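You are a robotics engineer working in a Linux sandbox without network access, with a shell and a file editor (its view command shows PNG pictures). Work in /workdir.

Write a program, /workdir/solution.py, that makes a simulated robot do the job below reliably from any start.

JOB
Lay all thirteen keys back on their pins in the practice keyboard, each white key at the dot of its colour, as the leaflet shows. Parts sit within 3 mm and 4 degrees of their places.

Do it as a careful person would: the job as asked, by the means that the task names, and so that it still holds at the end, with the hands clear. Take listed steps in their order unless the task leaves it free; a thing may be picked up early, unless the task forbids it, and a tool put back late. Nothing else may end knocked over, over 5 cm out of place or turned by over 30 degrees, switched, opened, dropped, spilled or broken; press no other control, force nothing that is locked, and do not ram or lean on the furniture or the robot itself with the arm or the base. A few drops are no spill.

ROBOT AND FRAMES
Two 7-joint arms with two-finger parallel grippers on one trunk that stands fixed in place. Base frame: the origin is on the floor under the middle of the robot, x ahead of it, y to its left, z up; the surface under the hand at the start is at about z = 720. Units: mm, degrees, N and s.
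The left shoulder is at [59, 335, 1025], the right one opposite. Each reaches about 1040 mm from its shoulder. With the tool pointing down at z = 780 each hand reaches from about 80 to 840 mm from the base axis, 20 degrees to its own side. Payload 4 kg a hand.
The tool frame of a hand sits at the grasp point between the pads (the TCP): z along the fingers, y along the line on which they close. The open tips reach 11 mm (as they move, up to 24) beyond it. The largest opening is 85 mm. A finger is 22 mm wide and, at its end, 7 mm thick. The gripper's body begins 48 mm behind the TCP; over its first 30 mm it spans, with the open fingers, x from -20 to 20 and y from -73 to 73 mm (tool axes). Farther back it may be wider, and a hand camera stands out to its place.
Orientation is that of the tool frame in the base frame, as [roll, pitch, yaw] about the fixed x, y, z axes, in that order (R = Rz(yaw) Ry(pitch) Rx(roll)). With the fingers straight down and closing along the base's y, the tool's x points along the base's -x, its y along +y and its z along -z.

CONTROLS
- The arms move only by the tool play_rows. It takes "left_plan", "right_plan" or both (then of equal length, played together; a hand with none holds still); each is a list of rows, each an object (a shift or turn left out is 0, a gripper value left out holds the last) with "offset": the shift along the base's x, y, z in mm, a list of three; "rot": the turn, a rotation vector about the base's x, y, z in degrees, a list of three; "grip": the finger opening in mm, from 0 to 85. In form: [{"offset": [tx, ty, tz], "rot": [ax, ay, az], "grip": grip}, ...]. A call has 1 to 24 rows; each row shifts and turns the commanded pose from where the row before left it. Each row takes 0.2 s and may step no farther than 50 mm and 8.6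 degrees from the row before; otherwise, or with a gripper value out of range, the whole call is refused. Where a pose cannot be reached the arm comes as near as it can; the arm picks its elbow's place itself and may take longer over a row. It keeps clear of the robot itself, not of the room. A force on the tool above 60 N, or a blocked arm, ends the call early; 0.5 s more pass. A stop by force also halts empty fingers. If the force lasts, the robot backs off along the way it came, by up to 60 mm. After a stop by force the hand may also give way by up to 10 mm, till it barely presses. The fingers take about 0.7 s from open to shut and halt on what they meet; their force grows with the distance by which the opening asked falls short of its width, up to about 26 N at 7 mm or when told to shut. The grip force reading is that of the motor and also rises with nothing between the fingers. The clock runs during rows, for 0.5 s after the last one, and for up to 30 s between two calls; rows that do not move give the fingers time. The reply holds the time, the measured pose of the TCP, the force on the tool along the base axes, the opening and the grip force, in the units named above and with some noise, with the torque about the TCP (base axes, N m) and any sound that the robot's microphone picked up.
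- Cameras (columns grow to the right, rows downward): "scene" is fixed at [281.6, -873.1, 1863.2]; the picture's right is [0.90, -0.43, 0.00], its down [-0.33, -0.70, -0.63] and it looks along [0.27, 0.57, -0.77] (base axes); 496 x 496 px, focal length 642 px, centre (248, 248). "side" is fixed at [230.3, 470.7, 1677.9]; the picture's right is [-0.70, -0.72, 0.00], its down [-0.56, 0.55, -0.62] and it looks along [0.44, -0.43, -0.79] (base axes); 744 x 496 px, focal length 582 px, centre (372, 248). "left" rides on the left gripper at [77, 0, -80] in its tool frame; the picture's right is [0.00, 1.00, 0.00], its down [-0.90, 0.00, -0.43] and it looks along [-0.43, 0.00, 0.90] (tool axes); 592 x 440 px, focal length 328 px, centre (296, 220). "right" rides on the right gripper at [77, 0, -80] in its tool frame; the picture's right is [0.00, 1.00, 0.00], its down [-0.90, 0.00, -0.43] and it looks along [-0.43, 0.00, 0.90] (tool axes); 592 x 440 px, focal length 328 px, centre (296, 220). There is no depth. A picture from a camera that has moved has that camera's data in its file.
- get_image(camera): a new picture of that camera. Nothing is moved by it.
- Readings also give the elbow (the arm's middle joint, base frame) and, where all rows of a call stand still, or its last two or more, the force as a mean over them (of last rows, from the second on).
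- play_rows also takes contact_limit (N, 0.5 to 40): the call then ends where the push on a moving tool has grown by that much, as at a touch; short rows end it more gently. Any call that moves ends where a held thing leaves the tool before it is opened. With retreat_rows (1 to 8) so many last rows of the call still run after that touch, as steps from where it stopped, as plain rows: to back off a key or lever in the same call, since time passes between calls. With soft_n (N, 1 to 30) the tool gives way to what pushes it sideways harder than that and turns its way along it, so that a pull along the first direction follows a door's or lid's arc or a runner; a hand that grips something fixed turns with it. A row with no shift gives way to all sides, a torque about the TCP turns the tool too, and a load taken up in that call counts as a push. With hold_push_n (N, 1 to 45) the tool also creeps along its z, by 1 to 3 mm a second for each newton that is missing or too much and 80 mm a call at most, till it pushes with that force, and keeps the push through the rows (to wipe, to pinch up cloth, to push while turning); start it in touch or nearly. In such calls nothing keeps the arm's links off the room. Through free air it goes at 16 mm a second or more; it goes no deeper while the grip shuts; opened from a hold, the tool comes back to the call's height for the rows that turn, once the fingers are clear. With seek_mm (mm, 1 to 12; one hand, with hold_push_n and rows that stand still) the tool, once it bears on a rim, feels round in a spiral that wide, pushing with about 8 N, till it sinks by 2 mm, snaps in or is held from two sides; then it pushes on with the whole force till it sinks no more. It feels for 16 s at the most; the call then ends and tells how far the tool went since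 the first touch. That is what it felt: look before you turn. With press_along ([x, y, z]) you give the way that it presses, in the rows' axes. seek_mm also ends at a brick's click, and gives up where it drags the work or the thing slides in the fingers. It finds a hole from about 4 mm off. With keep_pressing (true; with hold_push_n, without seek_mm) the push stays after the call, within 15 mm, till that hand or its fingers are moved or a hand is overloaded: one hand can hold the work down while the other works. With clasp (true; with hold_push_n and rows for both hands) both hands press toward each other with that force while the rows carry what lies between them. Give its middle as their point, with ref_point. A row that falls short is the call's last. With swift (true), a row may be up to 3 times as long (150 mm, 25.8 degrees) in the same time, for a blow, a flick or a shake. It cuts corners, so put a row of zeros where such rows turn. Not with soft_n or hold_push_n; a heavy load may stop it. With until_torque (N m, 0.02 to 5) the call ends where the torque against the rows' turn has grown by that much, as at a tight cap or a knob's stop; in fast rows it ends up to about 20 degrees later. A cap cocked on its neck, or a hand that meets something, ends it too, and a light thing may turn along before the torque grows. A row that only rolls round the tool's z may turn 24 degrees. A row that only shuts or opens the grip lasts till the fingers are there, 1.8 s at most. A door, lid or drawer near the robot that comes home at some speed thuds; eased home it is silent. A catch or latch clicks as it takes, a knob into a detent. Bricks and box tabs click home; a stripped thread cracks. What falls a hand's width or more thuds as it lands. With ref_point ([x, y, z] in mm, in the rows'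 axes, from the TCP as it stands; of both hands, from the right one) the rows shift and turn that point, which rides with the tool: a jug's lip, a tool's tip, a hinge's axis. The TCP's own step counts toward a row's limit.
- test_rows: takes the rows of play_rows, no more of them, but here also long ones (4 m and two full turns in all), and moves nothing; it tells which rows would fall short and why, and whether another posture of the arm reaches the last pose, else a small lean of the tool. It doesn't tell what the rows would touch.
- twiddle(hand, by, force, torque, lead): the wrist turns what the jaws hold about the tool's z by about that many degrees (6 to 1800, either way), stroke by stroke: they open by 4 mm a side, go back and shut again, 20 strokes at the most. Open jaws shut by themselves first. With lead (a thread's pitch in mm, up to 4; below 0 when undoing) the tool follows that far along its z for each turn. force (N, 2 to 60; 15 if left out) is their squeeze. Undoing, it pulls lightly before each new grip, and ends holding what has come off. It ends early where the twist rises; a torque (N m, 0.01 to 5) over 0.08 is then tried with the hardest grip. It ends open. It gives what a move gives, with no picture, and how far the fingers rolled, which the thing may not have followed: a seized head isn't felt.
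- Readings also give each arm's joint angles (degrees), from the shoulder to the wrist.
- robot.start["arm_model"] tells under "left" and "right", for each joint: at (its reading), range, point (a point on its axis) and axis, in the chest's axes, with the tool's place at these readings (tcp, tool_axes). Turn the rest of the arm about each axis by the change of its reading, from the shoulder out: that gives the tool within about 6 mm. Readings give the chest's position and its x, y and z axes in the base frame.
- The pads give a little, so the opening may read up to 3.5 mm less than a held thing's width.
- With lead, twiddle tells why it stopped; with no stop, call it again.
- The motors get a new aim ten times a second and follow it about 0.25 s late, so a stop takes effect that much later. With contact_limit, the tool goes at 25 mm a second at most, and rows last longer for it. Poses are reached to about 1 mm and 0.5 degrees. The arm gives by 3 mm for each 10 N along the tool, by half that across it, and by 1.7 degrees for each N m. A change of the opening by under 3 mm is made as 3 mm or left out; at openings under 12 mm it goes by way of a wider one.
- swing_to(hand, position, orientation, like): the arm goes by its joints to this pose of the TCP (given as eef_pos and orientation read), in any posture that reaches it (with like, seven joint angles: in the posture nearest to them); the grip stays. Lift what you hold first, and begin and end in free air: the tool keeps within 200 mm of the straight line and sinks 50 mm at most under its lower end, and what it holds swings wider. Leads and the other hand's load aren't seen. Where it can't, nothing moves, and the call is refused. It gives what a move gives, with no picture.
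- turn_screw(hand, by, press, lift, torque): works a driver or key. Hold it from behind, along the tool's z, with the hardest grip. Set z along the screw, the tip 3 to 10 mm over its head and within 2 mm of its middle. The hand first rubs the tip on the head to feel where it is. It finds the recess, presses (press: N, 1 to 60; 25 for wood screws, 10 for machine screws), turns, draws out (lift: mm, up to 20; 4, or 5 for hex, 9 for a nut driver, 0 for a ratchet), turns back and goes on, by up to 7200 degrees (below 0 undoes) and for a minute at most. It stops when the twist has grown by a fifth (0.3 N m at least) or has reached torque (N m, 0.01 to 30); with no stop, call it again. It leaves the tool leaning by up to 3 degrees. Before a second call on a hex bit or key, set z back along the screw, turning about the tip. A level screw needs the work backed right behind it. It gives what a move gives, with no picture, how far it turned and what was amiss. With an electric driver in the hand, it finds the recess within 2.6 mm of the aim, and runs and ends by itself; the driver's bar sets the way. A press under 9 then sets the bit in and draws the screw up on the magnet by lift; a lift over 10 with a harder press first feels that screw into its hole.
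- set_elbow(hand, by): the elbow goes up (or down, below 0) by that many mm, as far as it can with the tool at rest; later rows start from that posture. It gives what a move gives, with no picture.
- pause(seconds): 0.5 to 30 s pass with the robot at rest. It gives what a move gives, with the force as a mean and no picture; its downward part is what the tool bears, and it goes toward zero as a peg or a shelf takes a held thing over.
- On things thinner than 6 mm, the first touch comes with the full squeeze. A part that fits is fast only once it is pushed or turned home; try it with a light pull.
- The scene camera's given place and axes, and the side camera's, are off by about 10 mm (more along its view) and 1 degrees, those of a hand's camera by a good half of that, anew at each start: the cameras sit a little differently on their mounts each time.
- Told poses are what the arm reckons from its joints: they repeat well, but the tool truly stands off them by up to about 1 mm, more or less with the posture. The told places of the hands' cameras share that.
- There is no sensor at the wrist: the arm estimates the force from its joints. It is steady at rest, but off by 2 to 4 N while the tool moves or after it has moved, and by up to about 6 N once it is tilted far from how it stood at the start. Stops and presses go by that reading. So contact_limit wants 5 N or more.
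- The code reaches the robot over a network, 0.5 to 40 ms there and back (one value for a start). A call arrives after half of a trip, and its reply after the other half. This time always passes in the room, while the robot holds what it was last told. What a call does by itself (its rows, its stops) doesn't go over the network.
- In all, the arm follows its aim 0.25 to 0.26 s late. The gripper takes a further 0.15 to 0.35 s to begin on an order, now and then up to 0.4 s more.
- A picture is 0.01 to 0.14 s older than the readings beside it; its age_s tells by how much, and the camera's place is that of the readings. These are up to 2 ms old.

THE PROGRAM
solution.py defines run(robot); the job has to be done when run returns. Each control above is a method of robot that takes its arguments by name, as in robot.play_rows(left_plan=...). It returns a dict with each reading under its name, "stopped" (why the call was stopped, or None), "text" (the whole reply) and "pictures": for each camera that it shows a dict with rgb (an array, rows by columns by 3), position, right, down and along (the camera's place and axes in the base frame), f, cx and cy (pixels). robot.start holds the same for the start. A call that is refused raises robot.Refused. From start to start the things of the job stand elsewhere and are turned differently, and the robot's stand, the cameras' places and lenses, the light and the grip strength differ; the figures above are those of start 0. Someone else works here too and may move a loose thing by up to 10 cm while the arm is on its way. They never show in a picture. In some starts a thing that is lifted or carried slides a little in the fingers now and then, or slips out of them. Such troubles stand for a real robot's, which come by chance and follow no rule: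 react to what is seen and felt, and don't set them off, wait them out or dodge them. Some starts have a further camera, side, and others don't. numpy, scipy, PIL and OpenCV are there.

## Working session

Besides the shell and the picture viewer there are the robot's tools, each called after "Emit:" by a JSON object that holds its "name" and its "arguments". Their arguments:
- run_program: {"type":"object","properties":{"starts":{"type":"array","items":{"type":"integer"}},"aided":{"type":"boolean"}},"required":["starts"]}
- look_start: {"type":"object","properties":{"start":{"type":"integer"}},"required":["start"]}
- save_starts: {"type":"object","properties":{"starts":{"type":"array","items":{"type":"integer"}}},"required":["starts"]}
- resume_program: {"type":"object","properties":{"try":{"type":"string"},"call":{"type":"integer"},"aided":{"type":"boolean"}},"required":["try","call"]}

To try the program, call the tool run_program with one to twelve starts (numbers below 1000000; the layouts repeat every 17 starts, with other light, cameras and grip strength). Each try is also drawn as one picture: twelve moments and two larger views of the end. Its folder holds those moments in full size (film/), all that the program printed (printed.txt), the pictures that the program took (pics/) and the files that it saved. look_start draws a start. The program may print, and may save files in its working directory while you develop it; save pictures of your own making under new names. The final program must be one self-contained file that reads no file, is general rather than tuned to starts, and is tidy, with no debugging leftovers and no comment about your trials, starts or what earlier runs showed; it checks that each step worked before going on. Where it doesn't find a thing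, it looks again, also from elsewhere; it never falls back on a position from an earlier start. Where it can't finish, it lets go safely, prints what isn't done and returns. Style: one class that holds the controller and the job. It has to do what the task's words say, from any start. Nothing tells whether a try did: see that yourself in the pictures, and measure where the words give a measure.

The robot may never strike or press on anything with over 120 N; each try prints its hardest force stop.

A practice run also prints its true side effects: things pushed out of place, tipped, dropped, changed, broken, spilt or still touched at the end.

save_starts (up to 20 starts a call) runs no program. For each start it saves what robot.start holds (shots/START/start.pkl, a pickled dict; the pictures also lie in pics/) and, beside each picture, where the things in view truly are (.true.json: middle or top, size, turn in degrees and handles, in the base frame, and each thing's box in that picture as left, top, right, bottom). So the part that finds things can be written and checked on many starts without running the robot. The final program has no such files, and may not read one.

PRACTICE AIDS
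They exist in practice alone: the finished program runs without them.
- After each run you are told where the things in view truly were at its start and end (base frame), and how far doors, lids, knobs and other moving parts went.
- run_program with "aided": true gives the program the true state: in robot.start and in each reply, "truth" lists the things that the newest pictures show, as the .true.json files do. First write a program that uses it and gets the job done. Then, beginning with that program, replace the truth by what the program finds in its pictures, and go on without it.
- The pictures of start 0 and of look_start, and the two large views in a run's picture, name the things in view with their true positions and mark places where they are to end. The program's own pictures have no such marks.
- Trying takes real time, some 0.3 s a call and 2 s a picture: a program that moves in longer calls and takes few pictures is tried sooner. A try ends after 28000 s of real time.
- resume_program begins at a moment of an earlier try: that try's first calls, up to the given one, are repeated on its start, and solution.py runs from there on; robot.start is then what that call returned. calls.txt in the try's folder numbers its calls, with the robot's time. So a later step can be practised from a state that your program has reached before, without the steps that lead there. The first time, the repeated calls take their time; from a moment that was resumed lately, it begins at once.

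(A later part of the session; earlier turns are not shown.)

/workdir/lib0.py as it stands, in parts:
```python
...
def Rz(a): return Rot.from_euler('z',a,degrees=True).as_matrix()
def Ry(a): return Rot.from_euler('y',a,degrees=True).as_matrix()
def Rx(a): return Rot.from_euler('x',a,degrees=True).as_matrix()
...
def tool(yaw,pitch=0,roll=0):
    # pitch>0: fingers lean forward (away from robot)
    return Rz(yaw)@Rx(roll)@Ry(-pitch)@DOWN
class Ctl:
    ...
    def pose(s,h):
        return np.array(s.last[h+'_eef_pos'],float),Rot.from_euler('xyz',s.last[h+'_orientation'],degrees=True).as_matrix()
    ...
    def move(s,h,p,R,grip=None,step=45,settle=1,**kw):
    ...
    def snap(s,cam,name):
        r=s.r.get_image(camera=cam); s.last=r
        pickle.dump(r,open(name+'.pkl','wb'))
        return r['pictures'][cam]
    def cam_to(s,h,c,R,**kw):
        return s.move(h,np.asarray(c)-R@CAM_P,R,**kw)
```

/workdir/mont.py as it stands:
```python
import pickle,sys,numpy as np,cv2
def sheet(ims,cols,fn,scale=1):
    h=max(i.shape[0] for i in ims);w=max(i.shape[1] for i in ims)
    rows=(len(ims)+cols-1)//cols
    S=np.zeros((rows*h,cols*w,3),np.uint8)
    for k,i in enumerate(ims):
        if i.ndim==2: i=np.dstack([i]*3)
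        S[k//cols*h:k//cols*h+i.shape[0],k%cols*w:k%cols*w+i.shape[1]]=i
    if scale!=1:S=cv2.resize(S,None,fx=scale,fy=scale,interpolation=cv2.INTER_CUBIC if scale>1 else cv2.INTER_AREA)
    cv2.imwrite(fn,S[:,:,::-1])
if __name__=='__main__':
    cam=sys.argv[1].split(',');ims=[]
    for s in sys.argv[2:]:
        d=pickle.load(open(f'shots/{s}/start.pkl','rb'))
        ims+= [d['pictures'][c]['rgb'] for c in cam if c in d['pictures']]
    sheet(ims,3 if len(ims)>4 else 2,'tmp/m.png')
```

```bash
cd /workdir; ls -R runs | head -80; cat runs/002_start0/printed.txt | head -30; cat runs/002_start0/calls.txt | cut -c1-300; python3 -c "
import pickle,glob
from mont import sheet
ims=[pickle.load(open(f'runs/002_start0/leaf{k}.pkl','rb'))['pictures']['right']['rgb'][::-1,::-1] for k in (0,1,2,4,5,6)]
sheet(ims,3,'tmp/m.png')
"
```

```text
runs:
002_start0

runs/002_start0:
calls.txt
film
film.png
k0.pkl
k1.pkl
k2.pkl
leaf0.pkl
leaf1.pkl
leaf2.pkl
leaf3.pkl
leaf4.pkl
leaf5.pkl
leaf6.pkl
pics
printed.txt
sc.pkl
sd.pkl
solution.py
top0.pkl
top1.pkl
top2.pkl
top3.pkl
top4.pkl

runs/002_start0/film:
00_0s.png
01_7s.png
02_7s.png
03_12s.png
04_18s.png
05_18s.png
06_23s.png
07_23s.png
08_29s.png
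09_34s.png
10_34s.png
11_34s.png

runs/002_start0/pics:
000_left.json
000_left.png
000_right.json
000_right.png
000_scene.json
000_scene.png
000_side.json
000_side.png
003_right.json
003_right.png
006_right.json
006_right.png
008_right.json
008_right.png
010_right.json
010_right.png
012_right.json
012_right.png
015_right.json
015_right.png
017_right.json
017_right.png
020_right.json
020_right.png
023_right.json
023_right.png
025_right.json
025_right.png
028_right.json
028_right.png
030_right.json
030_right.png
032_right.json
032_right.png
035_right.json
035_right.png
037_right.json
move left [ 450  420 1000] got [ 449.8  419.9 1000. ] err 0.22 0.28 F [0.1, -0.7, 0.5] w 85.2 t 2.0
time: 2.0
left_eef_pos: [449.8, 419.9, 1000.0]
left_orientation: [-179.8, 0.0, -179.8]
left_ft_force: [0.1, -0.7, 0.5]
left_wrist_torque: [0.17, -0.03, -0.07]
left_gripper_width: 85.2
left_grip_force: 0.1
left_joint angles: [-52.0, 23.9, -54.8, 96.2, 20.3, 70.6, 172.5]
left_elbow: [155.7, 466.2, 1412.0]
right_eef_pos: [473.2, -268.4, 1072.1]
right_orientation: [179.9, 0.0, 179.8]
right_ft_force: [-0.2, 0.3, -0.3]
right_wrist_torque: [0.03, 0.03, 0.01]
right_gripper_width: 85.2
right_grip_force: 0.1
right_joint angles: [-35.9, 30.8, -73.9, 82.9, 29.4, 87.9, 143.2]
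right_elbow: [225.1, -461.0, 1389.0]
left joints allow a turn about the tool's z of: [50.0, -360.0]
chest position: [0.0, -0.0, 1024.8]
chest axes: [[1.0, 0.0001, 0.0], [-0.0001, 1.0, 0.0], [0.0, 0.0, 1.0]]
dict_keys(['stopped', 'text', 'time', 'left_eef_pos', 'left_orientation', 'left_ft_force', 'left_wrist_torque', 'left_gripper_width', 'left_grip_force', 'left_joint angles', 'left_elbow', 'right_eef_pos', 'right_orientation', 'right_ft_force', 'right_wrist_torque', 'right_gripper_width', 'right_grip_force', 'right_joint angles', 'right_elbow', "left joints allow a turn about the tool's z of", 'chest position', 'chest axes', 'truth', 'pictures']) dict_keys([])
move right [791.2 -57.5 968.6] got [789.8 -56.5 968.2] err 1.79 0.14 F [1.7, 1.5, 0.2] w 85.2 t 4.5
move right [ 901.9 -199.9  968.6] got [ 901.8 -198.9  969.7] err 1.45 0.10 F [-2.7, 0.7, -0.1] w 85.2 t 7.0
move right [915.5 -70.6 968.6] got [ 908.2 -122.1  968.3] err 52.03 0.14 F [-0.4, 2.6, 0.6] w 85.2 t 8.2
move right [929.1  58.7 968.6] got [ 907.9 -115.5  967.3] err 175.49 0.51 F [-4.0, 2.0, -0.3] w 85.2 t 8.9
move right [ 857.2 -195.2  878.6] got [ 857.  -195.8  879.2] err 0.86 0.22 F [-0.4, 3.1, -0.5] w 85.2 t 11.0
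move right [870.8 -65.9 878.6] got [870.  -65.4 879.5] err 1.25 0.14 F [-0.9, 1.3, 2.6] w 85.2 t 12.5
move right [884.4  63.4 878.6] got [876.2  -1.4 878.9] err 65.31 0.28 F [-0.8, 1.2, -1.9] w 85.2 t 14.7
move right [729.6 -51.  920. ] got [816.5 -21.7 895.5] err 94.96 21.42 F [0.9, 1.3, 0.1] w 85.2 t 16.0
1 2.0 s play_rows
2 4.5 s play_rows
3 4.5 s get_image
4 7.0 s play_rows
5 7.0 s get_image
6 8.2 s play_rows
7 8.2 s get_image
8 8.9 s play_rows
9 9.0 s get_image
10 11.0 s play_rows
11 11.0 s get_image
12 12.5 s play_rows
13 12.5 s get_image
14 14.7 s play_rows
15 14.7 s get_image
16 16.0 s play_rows
17 16.7 s play_rows
18 16.7 s get_image
19 17.6 s play_rows
20 17.6 s get_image
21 21.7 s play_rows
22 21.7 s get_image
23 23.1 s play_rows
24 23.1 s get_image
25 24.5 s play_rows
26 24.5 s get_image
27 26.6 s play_rows
28 26.6 s get_image
29 28.9 s play_rows
30 28.9 s get_image
31 33.6 s play_rows
32 33.6 s get_image
33 33.6 s get_image
34 33.7 s get_image
```

View /workdir/tmp/m.png

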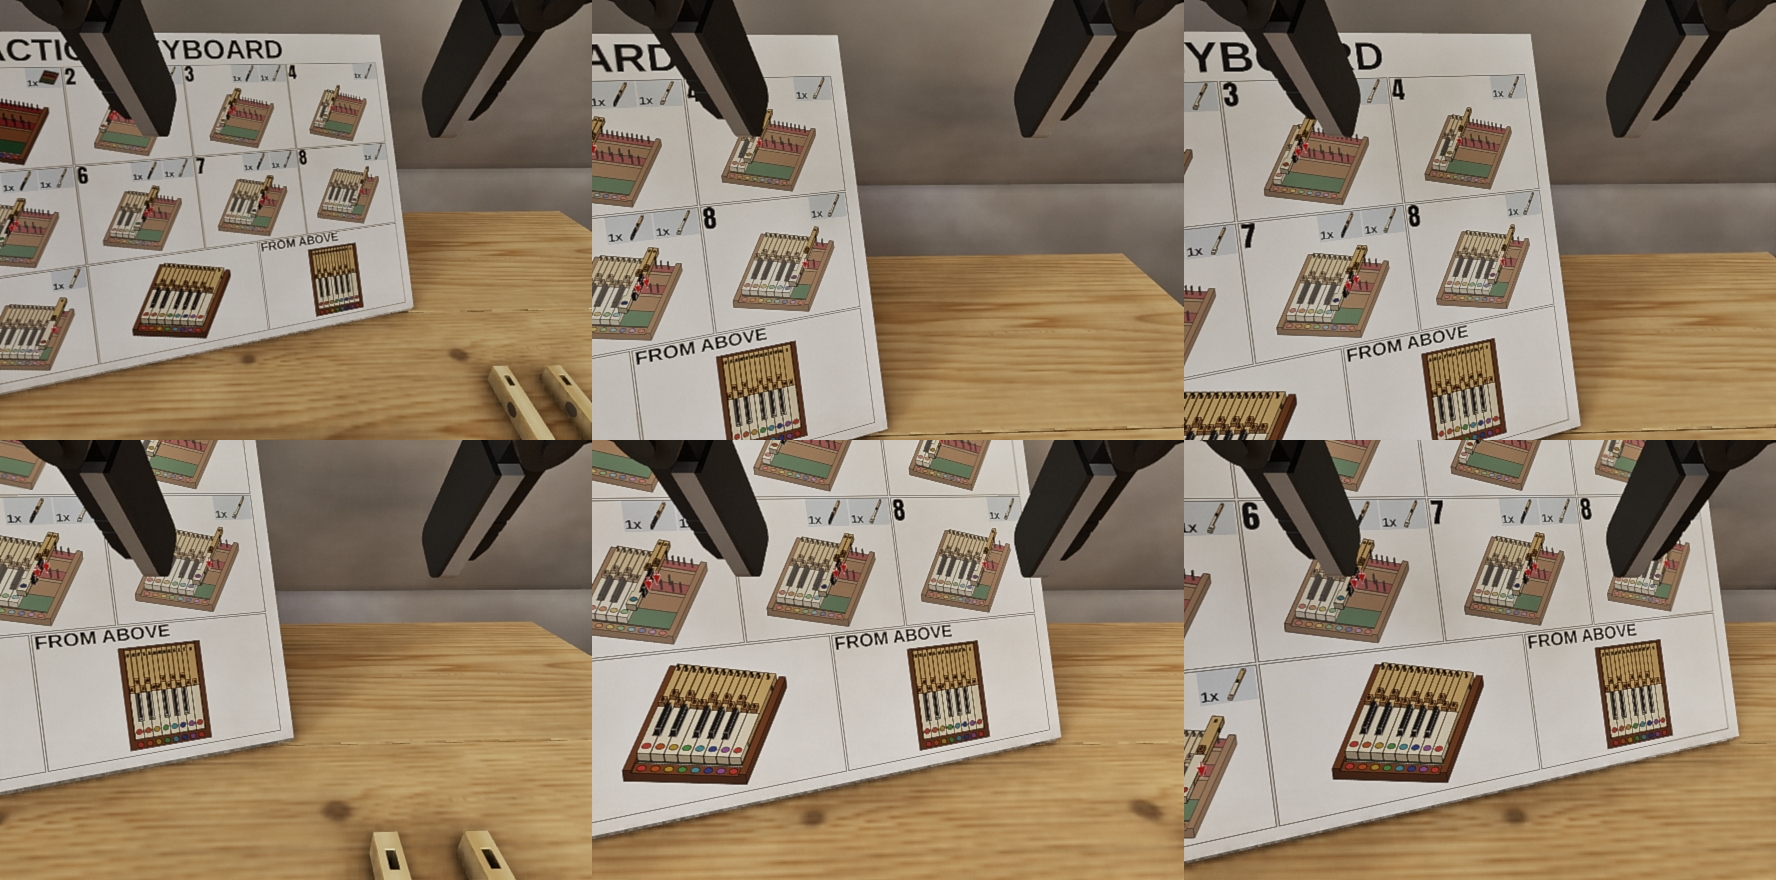

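```bash
cd /workdir; python3 -c "
import pickle,glob
from mont import sheet
ims=[pickle.load(open(f'runs/002_start0/{k}.pkl','rb'))['pictures']['right']['rgb'][::-1,::-1] for k in ('top2','top3','top4','k0')]
sheet(ims,2,'tmp/m.png',1.6)
ims=[pickle.load(open(f'runs/002_start0/{k}.pkl','rb'))['pictures']['right']['rgb'][::-1,::-1] for k in ('k1','k2','top0','leaf5')]
sheet(ims,2,'tmp/m2.png',1.6)
"
```

```text
(no output)
```

View /workdir/tmp/m.png

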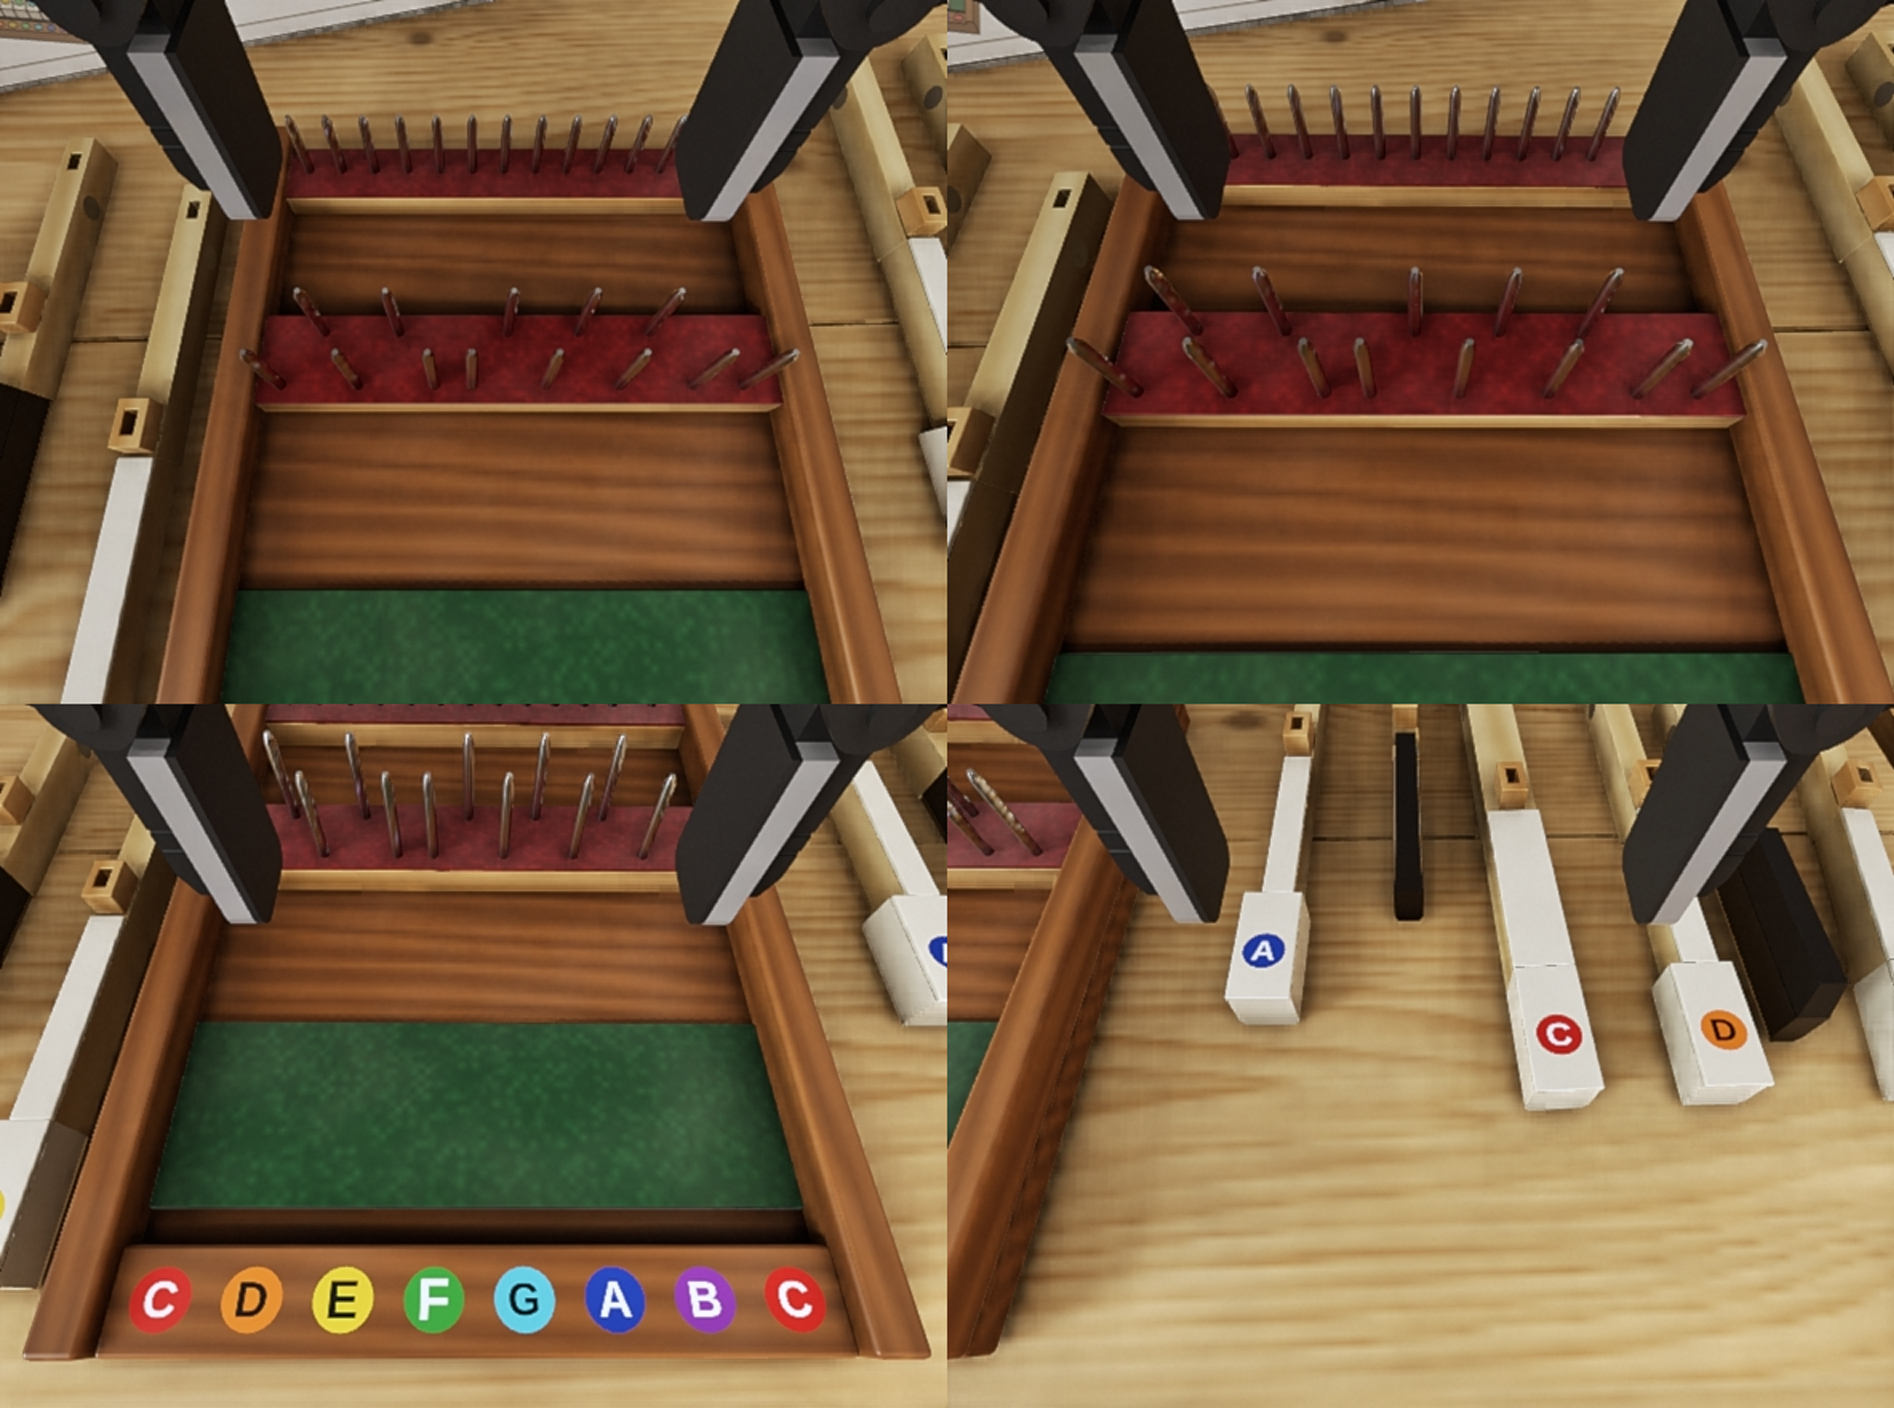

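View /workdir/tmp/m2.png

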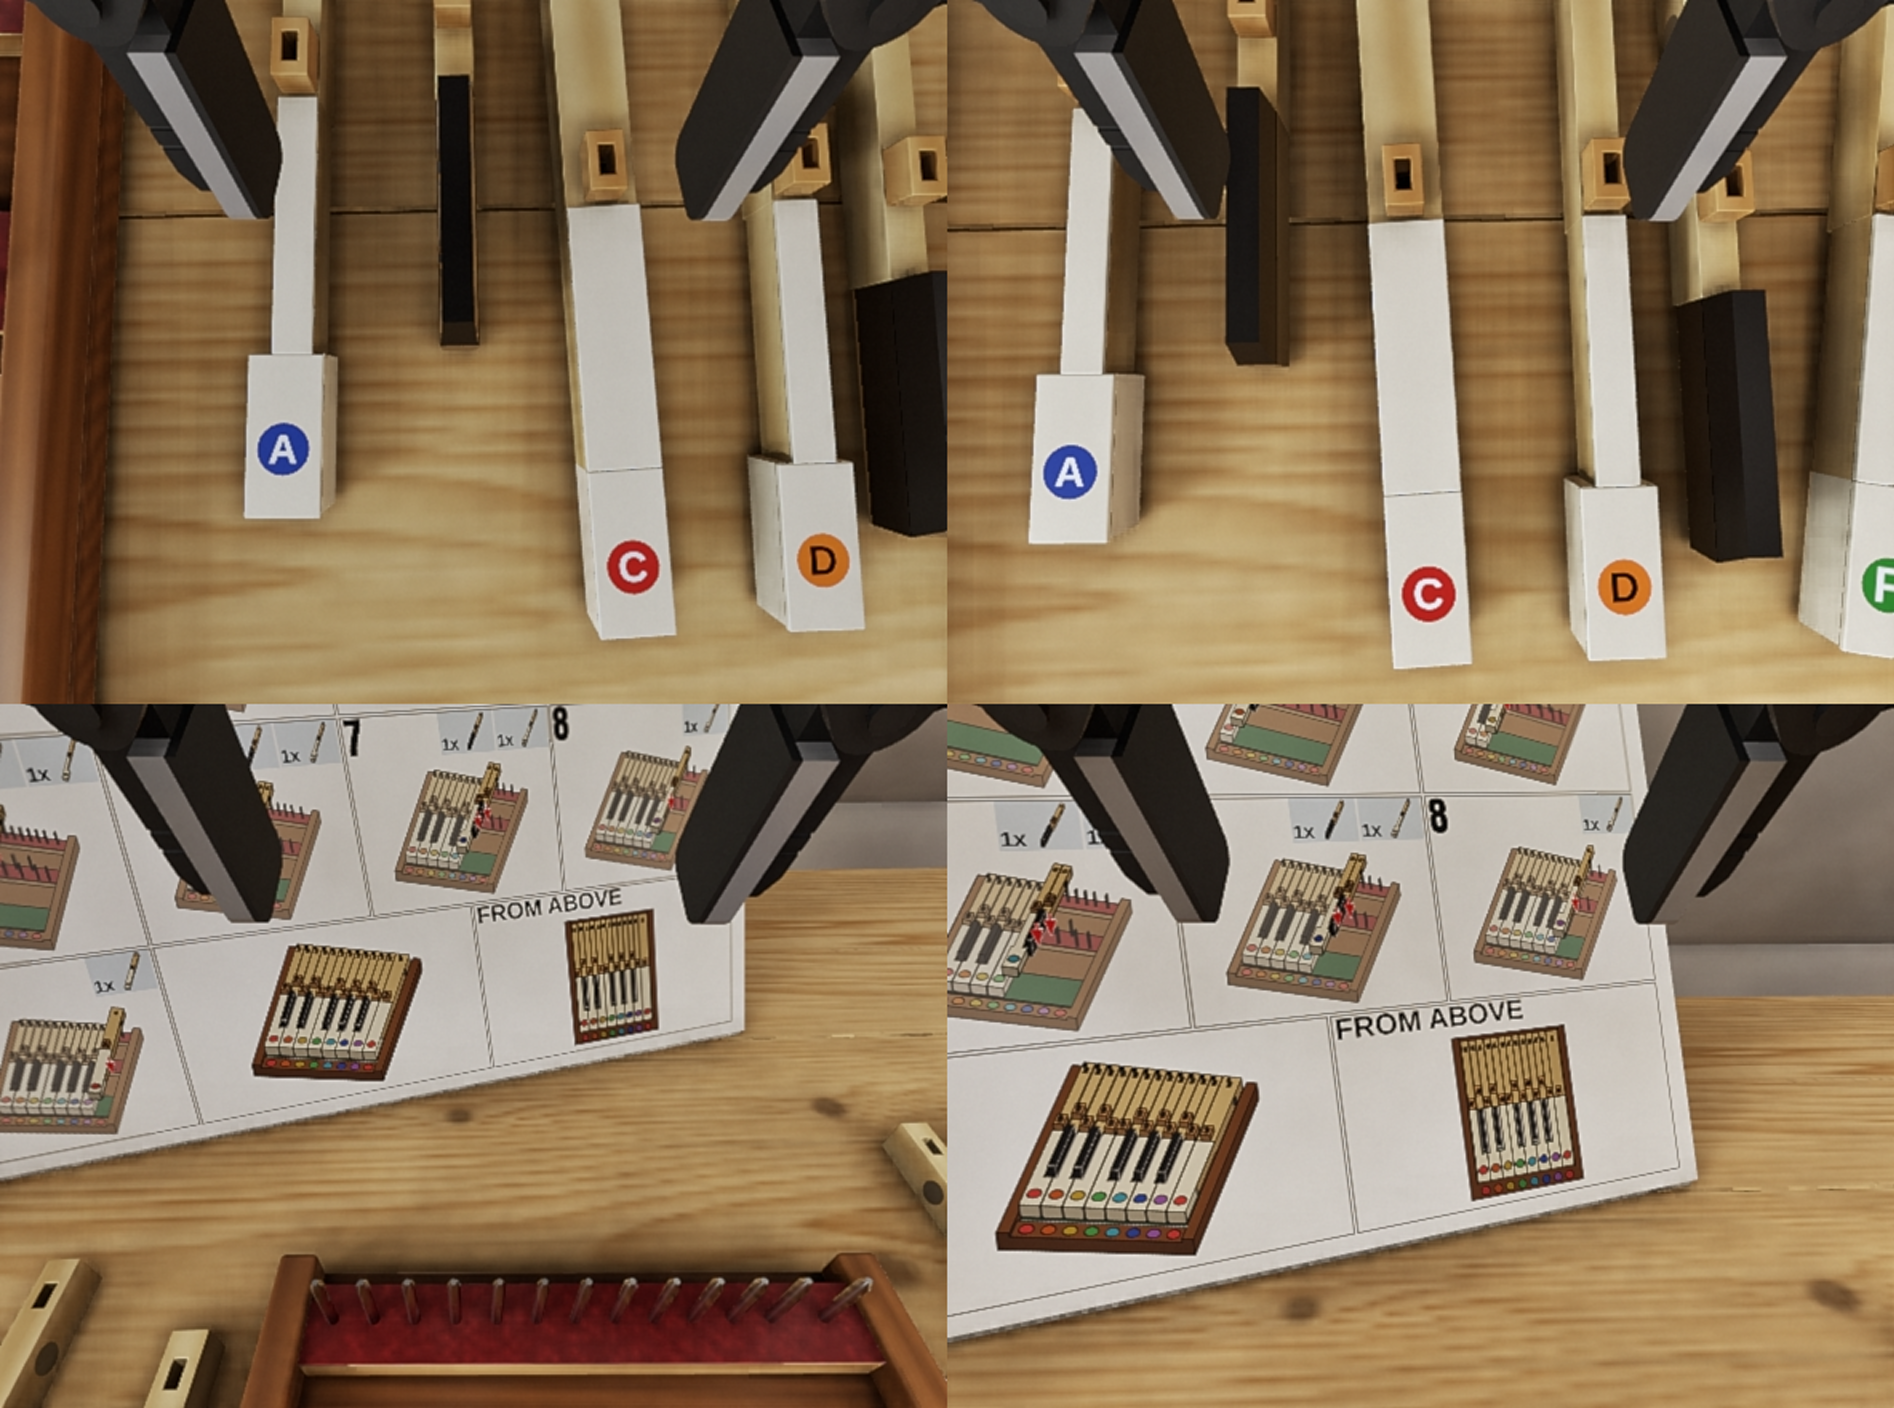

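```bash
cd /workdir; cat >> lib0.py <<'E'
FLIP=np.diag([1.,-1,-1])
def ft(yaw,lean=30,roll=0):
    return Rz(yaw)@Rx(roll)@Ry(-lean)@FLIP
def flip(c,h,ang=180):
    p,R=c.cmd[h]
    n=9
    c.last=c.r.play_rows(**{h+'_plan':[{'rot':[0,0,ang/n]}]*n})
    c.cmd[h]=(p,Rz(ang)@R)
    print(c.last[h+'_joint angles'],c.last['stopped'])
E
cat lib0.py > solution.py; cat >> solution.py <<'E'
def run(robot):
    c=Ctl(robot)
    F=np.array([653.,-43,0]); yaw=-6
    W=lambda a,b,z: F+Rz(yaw)@np.array([a,b,z])
    r=c.move('left',[450,420,1000],tool(0))
    flip(c,'right'); flip(c,'left')
    k=0
    def v(h,a,b,z,lean,dy=0,roll=0,name='f'):
        nonlocal k
        c.cam_to(h,W(a,b,z),ft(yaw+dy,lean,roll),settle=2); c.snap(h,'%s%02d'%(name,k)); k+=1
        print(k-1,c.last[h+'_joint angles'],c.last[h+'_elbow'])
    r=robot.test_rows(right_plan=[{'offset':[500,0,0]}]); print(r['text'],r.keys())
    r=robot.test_rows(right_plan=[{'offset':[50,0,0]}]); print(r['text'])
    v('right',0,0,1100,25)
    v('right',0,0,1000,25)
    v('right',-60,0,920,25)
    v('right',70,0,920,25)
    v('right',70,-50,920,25,30)
    v('right',70,50,920,25,-30)
    v('right',0,-100,920,25,0,25)
    v('right',0,70,920,25,0,-20)
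    v('right',-80,0,920,50)
    v('right',60,0,920,5)
    v('right',0,0,920,45,45)
    v('right',0,0,920,45,-45)
    v('right',130,0,920,25)
    v('right',0,-300,1050,25)
    v('right',120,-180,900,25)
    v('right',20,-180,900,25)
    v('right',120,-280,900,25)
    v('right',20,-280,900,25)
    v('right',120,-380,900,25)
    v('right',20,-380,900,25)
    v('right',60,-420,880,25,0,35)
    v('right',-100,-300,900,55)
    c.move('right',[450,-420,1000],ft(0))
    v('left',0,300,1050,25)
    v('left',90,180,900,25)
    v('left',-20,180,900,25)
    v('left',90,280,900,25)
    v('left',-20,280,900,25)
    v('left',130,380,900,25)
    v('left',20,380,900,25)
    v('left',60,520,900,25)
    v('left',0,0,1000,30)
    c.snap('scene','sc'); c.snap('side','sd')
E
```

```text
(no output)
```

Emit:
{"name": "run_program", "arguments": {"starts": [0], "aided": true}}

```text
start 0: the program crashed; ended at 9 s after 7 calls; force stops 0; side effects: none; picture: runs/003_start0/film.png
truly, at the start (base frame, mm): keyboard frame middle [653.0, -43.0, 750.0], turned -96.0 degrees; white key middle [755.0, 334.0, 734.0], turned -92.0 degrees; black key middle [721.0, 146.0, 735.0], turned -94.0 degrees; white key middle [675.0, -375.0, 734.0], turned -94.0 degrees; black key middle [743.0, -276.0, 735.0], turned -95.0 degrees; white key middle [664.0, 99.0, 734.0], turned -96.0 degrees; white key middle [665.0, -467.0, 734.0], turned -104.0 degrees; black key middle [769.0, 470.0, 735.0], turned -122.0 degrees; white key middle [697.0, 256.0, 734.0], turned -94.0 degrees; black key middle [706.0, 298.0, 735.0], turned -95.0 degrees; white key middle [723.0, -224.0, 734.0], turned -96.0 degrees; black key middle [672.0, -409.0, 735.0], turned -95.0 degrees; white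 key middle [646.0, 200.0, 734.0], turned -90.0 degrees; white key middle [679.0, -315.0, 734.0], turned -92.0 degrees
truly, at the end (base frame, mm): keyboard frame middle [653.0, -43.0, 750.0], turned -96.0 degrees; white key middle [755.0, 334.0, 734.0], turned -92.0 degrees; black key middle [721.0, 146.0, 735.0], turned -94.0 degrees; white key middle [675.0, -375.0, 734.0], turned -94.0 degrees; black key middle [743.0, -276.0, 735.0], turned -95.0 degrees; white key middle [664.0, 99.0, 734.0], turned -96.0 degrees; white key middle [665.0, -467.0, 734.0], turned -104.0 degrees; black key middle [769.0, 470.0, 735.0], turned -122.0 degrees; white key middle [697.0, 256.0, 734.0], turned -94.0 degrees; black key middle [706.0, 298.0, 735.0], turned -95.0 degrees; white key middle [723.0, -224.0, 734.0], turned -96.0 degrees; black key middle [672.0, -409.0, 735.0], turned -95.0 degrees; white key middle [646.0, 200.0, 734.0], turned -90.0 degrees; white key middle [679.0, -315.0, 734.0], turned -92.0 degrees; white dinghy middle [604.0, 540.0, 728.0], turned -95.0 degrees; keyboard leaflet middle [997.0, 22.0, 853.0], turned -81.0 degrees
move left [ 450  420 1000] got [ 449.8  419.9 1000. ] err 0.22 0.28 F [0.1, -0.7, 0.5] w 85.2 t 2.0
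[-29.8, 61.6, -118.1, 83.6, 61.4, 117.5, 175.3] None
[35.3, 25.4, 70.0, 99.1, -25.1, 73.3, 40.4] None
right hand would fall short: row 1 (row 1: joint 6, 7 at its end (1 is at the shoulder); short by 498.0 mm and 0.0 degrees; no clear posture reaches the last pose from here) dict_keys(['stopped', 'text', 'right hand would fall short', 'truth', 'pictures'])
right hand would fall short: row 1 (row 1: joint 6, 7 at its end (1 is at the shoulder); short by 48.0 mm and 0.0 degrees; another posture of the arm reaches the last pose)
move right [617.2 -39.2 995. ] got [615.7 -37.9 994.1] err 2.20 116.40 F [-2.5, 1.9, 0.1] w 85.2 t 8.9
Traceback (most recent call last):
  File "solution.py", line 62, in run
    v('right',0,0,1100,25)
    ~^^^^^^^^^^^^^^^^^^^^^
  File "solution.py", line 59, in v
    print(k-1,c.last[h+'_joint angles'],c.last[h+'_elbow'])
              ~~~~~~^^^^^^^^^^^^^^^^^^^
KeyError: 'right_joint angles'
```

```bash
cd /workdir; cat >> lib0.py <<'E'
class Arm:
    def __init__(s,start,h):
        m=start['arm_model'][h]
        C=np.array(start['chest axes'],float).T; o=np.array(start['chest position'],float)
        s.at=np.array(m['at']); s.range=np.array(m['range'])
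        s.pt=np.array(m['point'])@C.T+o; s.ax=np.array(m['axis'])@C.T
        s.ax/=np.linalg.norm(s.ax,axis=1)[:,None]
        s.tcp=C@np.array(m['tcp'])+o; s.R=C@np.array(m['tool_axes']).T
    def fk(s,q):
        R=np.eye(3);t=np.zeros(3);P=[];A=[]
        Q=Rot.from_rotvec(s.ax*np.radians(np.asarray(q)-s.at)[:,None]).as_matrix()
        for i in range(7):
            P.append(R@s.pt[i]+t);A.append(R@s.ax[i])
            t=t+R@(s.pt[i]-Q[i]@s.pt[i]); R=R@Q[i]
        return R@s.tcp+t,R@s.R,np.array(P),np.array(A)
E
cat > t1.py <<'E'
from lib0 import *
d=pickle.load(open('shots/0/start.pkl','rb'))
np.set_printoptions(precision=1,suppress=True)
for h,q in(('left',[35.3, 25.4, 70.0, 99.1, -25.1, 73.3, 40.4]),('left',[-52.0, 23.9, -54.8, 96.2, 20.3, 70.6, 172.5]),('right',[-29.8, 61.6, -118.1, 83.6, 61.4, 117.5, 175.3]),('left',[0]*7),('right',[0]*7)):
    a=Arm(d,h);p,R,P,A=a.fk(q);print(h,p,'\n',R,'\n',P,'\n',A)
for s in range(17):
    d=pickle.load(open(f'shots/{s}/start.pkl','rb'));print(s,d['left_joint angles'],d['right_joint angles'])
E
python3 t1.py
```

```text
left [450.7 419.3 999.8] 
 [[ 1.  0.  0.]
 [ 0. -1. -0.]
 [ 0.  0. -1.]] 
 [[  60.1  330.   896.4]
 [  63.2  334.4 1024.8]
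 [ 140.5  287.4 1214.8]
 [ 217.2  230.3 1402.3]
 [ 372.5  354.6 1339.8]
 [ 450.   420.2 1309.3]
 [ 450.4  419.6 1141.8]] 
 [[ 0.   0.  -1. ]
 [ 0.6  0.8  0. ]
 [ 0.4 -0.2  0.9]
 [-0.5  0.8  0.4]
 [ 0.7  0.6 -0.3]
 [-0.6  0.8 -0. ]
 [ 0.  -0.  -1. ]]
left [ 450.1  419.6 1000.2] 
 [[-1. -0.  0.]
 [-0.  1. -0.]
 [-0. -0. -1.]] 
 [[  60.1  330.   896.4]
 [  55.8  333.3 1024.8]
 [ 103.3  404.4 1217.1]
 [ 155.7  465.5 1411.6]
 [ 350.7  434.1 1344.7]
 [ 449.9  421.  1309.7]
 [ 450.   420.2 1142.2]] 
 [[ 0.   0.  -1. ]
 [-0.8  0.6  0. ]
 [ 0.2  0.3  0.9]
 [ 0.   0.9 -0.3]
 [ 0.9 -0.1 -0.3]
 [ 0.1  1.  -0. ]
 [ 0.  -0.  -1. ]]
right [ 471.5 -267.5 1071.4] 
 [[-0.4 -0.9  0. ]
 [-0.9  0.4  0. ]
 [-0.  -0.  -1. ]] 
 [[  59.9 -330.   896.4]
 [  57.2 -334.7 1024.8]
 [ 214.6 -432.3 1124.8]
 [ 371.4 -525.5 1229.8]
 [ 435.9 -355.4 1331.7]
 [ 470.5 -268.1 1380.9]
 [ 471.  -267.8 1213.5]] 
 [[ 0.   0.   1. ]
 [ 0.5  0.9  0. ]
 [-0.8  0.4 -0.5]
 [-0.6 -0.2  0.8]
 [-0.3 -0.8 -0.5]
 [-0.9  0.4 -0. ]
 [-0.  -0.   1. ]]
left [  60.   328.7 2069.5] 
 [[-1. -0. -0.]
 [ 0. -1. -0.]
 [-0. -0.  1.]] 
 [[  60.1  330.   896.4]
 [  60.1  335.4 1024.8]
 [  60.1  341.7 1235.2]
 [  60.   335.3 1445.6]
 [  60.   329.  1654. ]
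 [  60.   328.8 1760. ]
 [  60.   328.6 1927.5]] 
 [[ 0.  0. -1.]
 [ 0.  1.  0.]
 [ 0.  0.  1.]
 [ 0.  1.  0.]
 [-0. -0.  1.]
 [ 0.  1.  0.]
 [-0. -0.  1.]]
right [  60.  -328.7 2069.4] 
 [[-1. -0. -0.]
 [ 0. -1. -0.]
 [-0. -0.  1.]] 
 [[  59.9 -330.   896.4]
 [  59.9 -335.5 1024.8]
 [  60.  -341.8 1235.2]
 [  60.  -335.4 1445.5]
 [  60.  -329.1 1654. ]
 [  60.  -328.8 1759.9]
 [  60.1 -328.7 1927.3]] 
 [[ 0.  0.  1.]
 [ 0.  1.  0.]
 [-0. -0. -1.]
 [ 0.  1. -0.]
 [-0. -0. -1.]
 [ 0.  1. -0.]
 [ 0.  0. -1.]]
0 [-9.5, 32.7, -43.2, 87.1, 23.2, 69.5, 142.4] [-35.9, 30.8, -73.9, 82.9, 29.4, 87.9, 143.2]
1 [17.9, 22.1, -20.2, 79.3, 7.6, 79.9, 142.0] [-30.3, 43.9, -65.0, 82.1, 39.9, 79.0, 144.2]
2 [-6.9, 9.1, 25.9, 101.1, -4.2, 70.7, -146.1] [51.3, 24.9, 2.8, 76.5, -1.2, 78.6, 131.4]
3 [13.5, 35.9, -26.5, 68.2, 15.4, 79.3, 141.6] [39.0, 36.1, 75.3, 91.5, -35.4, 80.1, -140.0]
4 [46.3, 36.5, 1.6, 57.6, -0.9, 85.8, 134.8] [-15.2, 24.5, 24.4, 90.4, -10.6, 67.4, -138.3]
5 [51.8, 25.5, 3.4, 78.4, -1.5, 76.1, 131.6] [-5.6, 9.2, 27.3, 92.9, -4.3, 78.9, -146.6]
6 [-10.6, 29.6, -43.6, 83.5, 20.7, 74.9, 145.5] [-20.8, 34.2, -61.9, 83.3, 30.3, 80.4, 138.2]
7 [-13.0, 25.3, -42.0, 81.1, 16.8, 79.9, 150.8] [-25.5, 30.9, -65.4, 78.9, 27.9, 87.4, 142.1]
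8 [54.4, 22.5, 10.0, 78.0, -3.7, 79.8, 135.7] [-23.6, 13.8, 18.5, 92.8, -4.5, 74.1, -137.2]
9 [2.1, 34.1, -37.1, 75.6, 20.3, 77.0, 141.1] [-40.0, 32.1, -78.4, 85.6, 31.4, 87.6, 142.2]
10 [-15.1, 30.7, -53.4, 78.1, 24.4, 83.1, 142.7] [-0.9, 32.1, -38.1, 76.3, 19.6, 78.1, 143.0]
11 [-2.1, 32.4, -38.8, 78.7, 20.2, 75.8, 142.7] [31.2, 21.0, 56.0, 83.8, -17.4, 84.2, -155.3]
12 [-15.0, 23.2, 28.7, 69.2, -11.0, 90.1, -138.2] [34.3, 28.8, 65.4, 92.2, -26.9, 76.3, -145.1]
13 [-17.4, 34.4, -53.6, 89.1, 28.7, 71.2, 139.1] [-28.2, 35.2, -70.8, 84.6, 33.2, 83.5, 137.1]
14 [16.3, 23.0, -22.6, 81.6, 8.8, 77.1, 140.7] [38.9, 38.4, 69.9, 91.1, -36.8, 76.8, -144.1]
15 [51.5, 25.4, 1.5, 70.2, -0.7, 84.4, 130.0] [-5.0, 19.9, 35.2, 82.3, -11.4, 81.5, -139.7]
16 [-14.4, 35.3, -37.1, 77.7, 21.3, 73.9, 156.5] [-11.7, 32.1, -49.6, 80.9, 24.4, 78.2, 141.5]
```

```bash
cd /workdir; cat >> lib0.py <<'E'
    def ik(s,p,R,q3=0.):
        az=np.degrees(np.arctan2(p[1]-s.pt[1][1],p[0]-s.pt[1][0]))
        q=np.array([az*s.ax[0][2],40,q3,80,0,50,0.])
        free=[0,1,3,4,5,6]
        for it in range(60):
            t,Q,P,A=s.fk(q)
            e=np.r_[p-t,300*Rot.from_matrix(R@Q.T).as_rotvec()]
            if np.linalg.norm(e)<0.1: return q
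            J=np.vstack([np.cross(A,t-P).T,300*A.T])[:,free]
            dq=np.degrees(np.linalg.solve(J.T@J+100*np.eye(6),J.T@e))
            q[free]+=dq*min(1,20/np.abs(dq).max())
            q=np.clip(q,s.range[:,0]+2,s.range[:,1]-2)
        return None
def swing(c,h,p,R):
    q=Arm(c.r.start,h).ik(np.array(p,float),R)
    c.last=c.r.swing_to(hand=h,position=list(map(float,p)),orientation=Rot.from_matrix(R).as_euler('xyz',degrees=True).tolist(),like=q.tolist())
    c.cmd[h]=c.pose(h)
    print('swing',h,np.round(q),c.last[h+'_joint angles'],c.last[h+'_eef_pos'],c.last['time'],c.last['stopped'])
E
python3 - <<'E'
s=open('/workdir/solution.py').read()
s=s[s.index('def run(robot)'):]
s=s.replace("""    r=c.move('left',[450,420,1000],tool(0))
    flip(c,'right'); flip(c,'left')
""","""    swing(c,'left',[450,420,1000],ft(0,25)); swing(c,'right',[500,-250,1000],ft(0,25))
""").replace("""c.cam_to(h,W(a,b,z),ft(yaw+dy,lean,roll),settle=2); c.snap(h,'%s%02d'%(name,k)); k+=1
        print(k-1,c.last[h+'_joint angles'],c.last[h+'_elbow'])""","""c.cam_to(h,W(a,b,z),ft(yaw+dy,lean,roll),settle=2); print(k,c.last[h+'_joint angles'],c.last[h+'_elbow']); c.snap(h,'%s%02d'%(name,k)); k+=1""")
open('/workdir/solution.py','w').write(open('/workdir/lib0.py').read()+s)
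E
```

```text
(no output)
```

Emit:
{"name": "run_program", "arguments": {"starts": [0], "aided": true}}

```text
start 0: the program ran to its end; ended at 83 s after 69 calls; force stops 0; side effects: none; picture: runs/004_start0/film.png
truly, at the start (base frame, mm): keyboard frame middle [653.0, -43.0, 750.0], turned -96.0 degrees; white key middle [755.0, 334.0, 734.0], turned -92.0 degrees; black key middle [721.0, 146.0, 735.0], turned -94.0 degrees; white key middle [675.0, -375.0, 734.0], turned -94.0 degrees; black key middle [743.0, -276.0, 735.0], turned -95.0 degrees; white key middle [664.0, 99.0, 734.0], turned -96.0 degrees; white key middle [665.0, -467.0, 734.0], turned -104.0 degrees; black key middle [769.0, 470.0, 735.0], turned -122.0 degrees; white key middle [697.0, 256.0, 734.0], turned -94.0 degrees; black key middle [706.0, 298.0, 735.0], turned -95.0 degrees; white key middle [723.0, -224.0, 734.0], turned -96.0 degrees; black key middle [672.0, -409.0, 735.0], turned -95.0 degrees; white key middle [646.0, 200.0, 734.0], turned -90.0 degrees; white key middle [679.0, -315.0, 734.0], turned -92.0 degrees
truly, at the end (base frame, mm): keyboard frame middle [653.0, -43.0, 750.0], turned -96.0 degrees; white key middle [755.0, 334.0, 734.0], turned -92.0 degrees; black key middle [721.0, 146.0, 735.0], turned -94.0 degrees; white key middle [675.0, -375.0, 734.0], turned -94.0 degrees; black key middle [743.0, -276.0, 735.0], turned -95.0 degrees; white key middle [664.0, 99.0, 734.0], turned -96.0 degrees; white key middle [665.0, -467.0, 734.0], turned -104.0 degrees; black key middle [769.0, 470.0, 735.0], turned -122.0 degrees; white key middle [697.0, 256.0, 734.0], turned -94.0 degrees; black key middle [706.0, 298.0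, 735.0], turned -95.0 degrees; white key middle [723.0, -224.0, 734.0], turned -96.0 degrees; black key middle [672.0, -409.0, 735.0], turned -95.0 degrees; white key middle [646.0, 200.0, 734.0], turned -90.0 degrees; white key middle [679.0, -315.0, 734.0], turned -92.0 degrees; keyboard leaflet middle [997.0, 22.0, 853.0], turned -81.0 degrees
. ] got [ 607.9 -319.1  795. ] err 0.70 0.30 F [-0.6, 0.9, -2.4] w 85.2 t 54.3
17 [9.3, 39.3, 8.7, 112.0, -17.4, 4.4, 7.0] [325.1, -292.0, 1350.1]
move right [ 696.8 -429.7  795. ] got [ 696.7 -429.3  794.6] err 0.55 0.27 F [-0.2, 2.8, -1.0] w 85.2 t 56.1
18 [-7.8, 46.9, 3.2, 92.1, -13.1, 16.5, 14.9] [364.1, -377.1, 1312.0]
move right [ 597.4 -419.2  795. ] got [ 597.2 -418.8  795. ] err 0.49 0.30 F [0.6, 0.5, -1.4] w 85.2 t 57.6
19 [-11.8, 39.0, -1.7, 112.6, -12.8, 3.5, 17.0] [317.9, -388.9, 1351.9]
move right [ 639.3 -403.3  794. ] got [ 639.3 -402.3  793.4] err 1.13 0.24 F [0.3, 1.2, 0.4] w 85.2 t 59.6
20 [-51.7, 59.4, -41.5, 97.9, -17.2, 19.4, 32.7] [278.0, -616.9, 1242.1]
move right [ 543.4 -333.1  791. ] got [ 543.5 -332.2  790.1] err 1.33 0.27 F [-0.5, 2.2, -1.0] w 85.2 t 62.5
21 [-19.7, 64.1, -34.3, 144.8, -19.2, -84.4, 26.1] [413.2, -463.0, 1211.9]
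move right [ 450 -420 1000] got [ 537.9 -340.   807.3] err 226.41 23.57 F [0.6, 2.4, 0.7] w 85.2 t 65.6
move left [648.6 259.1 945. ] got [648.8 257.9 945.2] err 1.26 0.28 F [-0.1, -0.6, 0.2] w 85.2 t 67.7
22 [6.6, 28.0, -0.5, 95.0, 1.0, 31.8, -1.7] [257.1, 312.0, 1396.0]
move left [725.5 130.4 795. ] got [725.5 129.4 795.1] err 0.98 0.32 F [0.6, -1.2, -0.3] w 85.2 t 69.6
23 [22.5, 51.9, 6.2, 80.0, 2.0, 23.7, -15.4] [368.1, 207.9, 1283.9]
move left [616.1 141.9 795. ] got [615.5 141.3 795.3] err 0.93 0.22 F [0.1, -1.1, -0.6] w 85.2 t 71.2
24 [28.7, 42.4, 9.9, 104.0, 2.2, 9.7, -18.9] [312.1, 198.1, 1335.3]
move left [736.  229.8 795. ] got [736.5 229.8 795.6] err 0.82 0.22 F [0.3, -0.7, -0.2] w 85.2 t 73.0
25 [8.4, 50.5, -0.7, 83.1, 4.3, 21.2, -6.4] [382.2, 288.0, 1292.0]
move left [626.6 241.3 795. ] got [626.3 240.4 795.6] err 1.16 0.32 F [0.3, -1.0, 0.8] w 85.2 t 74.5
26 [10.6, 40.9, 1.4, 107.3, 4.5, 6.6, -8.1] [332.2, 285.1, 1343.1]
move left [786.2 325.1 795. ] got [786.1 324.4 795. ] err 0.70 0.28 F [0.3, -0.4, -0.2] w 85.2 t 76.5
27 [-4.9, 55.5, -7.7, 72.0, 6.0, 27.8, 3.2] [404.8, 365.2, 1264.0]
move left [676.8 336.6 795. ] got [676.5 336.1 795.6] err 0.88 0.36 F [0.5, -0.1, -0.1] w 85.2 t 78.0
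28 [-7.6, 44.9, -7.8, 97.9, 6.4, 12.5, 3.3] [353.0, 374.0, 1323.0]
move left [731.2 471.6 795. ] got [730.6 471.2 795.3] err 0.86 0.27 F [1.7, -0.7, -0.3] w 85.2 t 79.8
29 [-25.6, 53.1, -17.2, 80.3, 8.4, 24.7, 17.0] [360.0, 480.0, 1279.0]
move left [626.5 -40.2 892.2] got [626.4 -41.2 892.7] err 1.10 0.26 F [0.8, 0.3, -0.2] w 85.2 t 83.2
30 [52.4, 43.1, 20.6, 82.3, 5.0, 31.1, -37.7] [241.0, 105.0, 1331.0]
```

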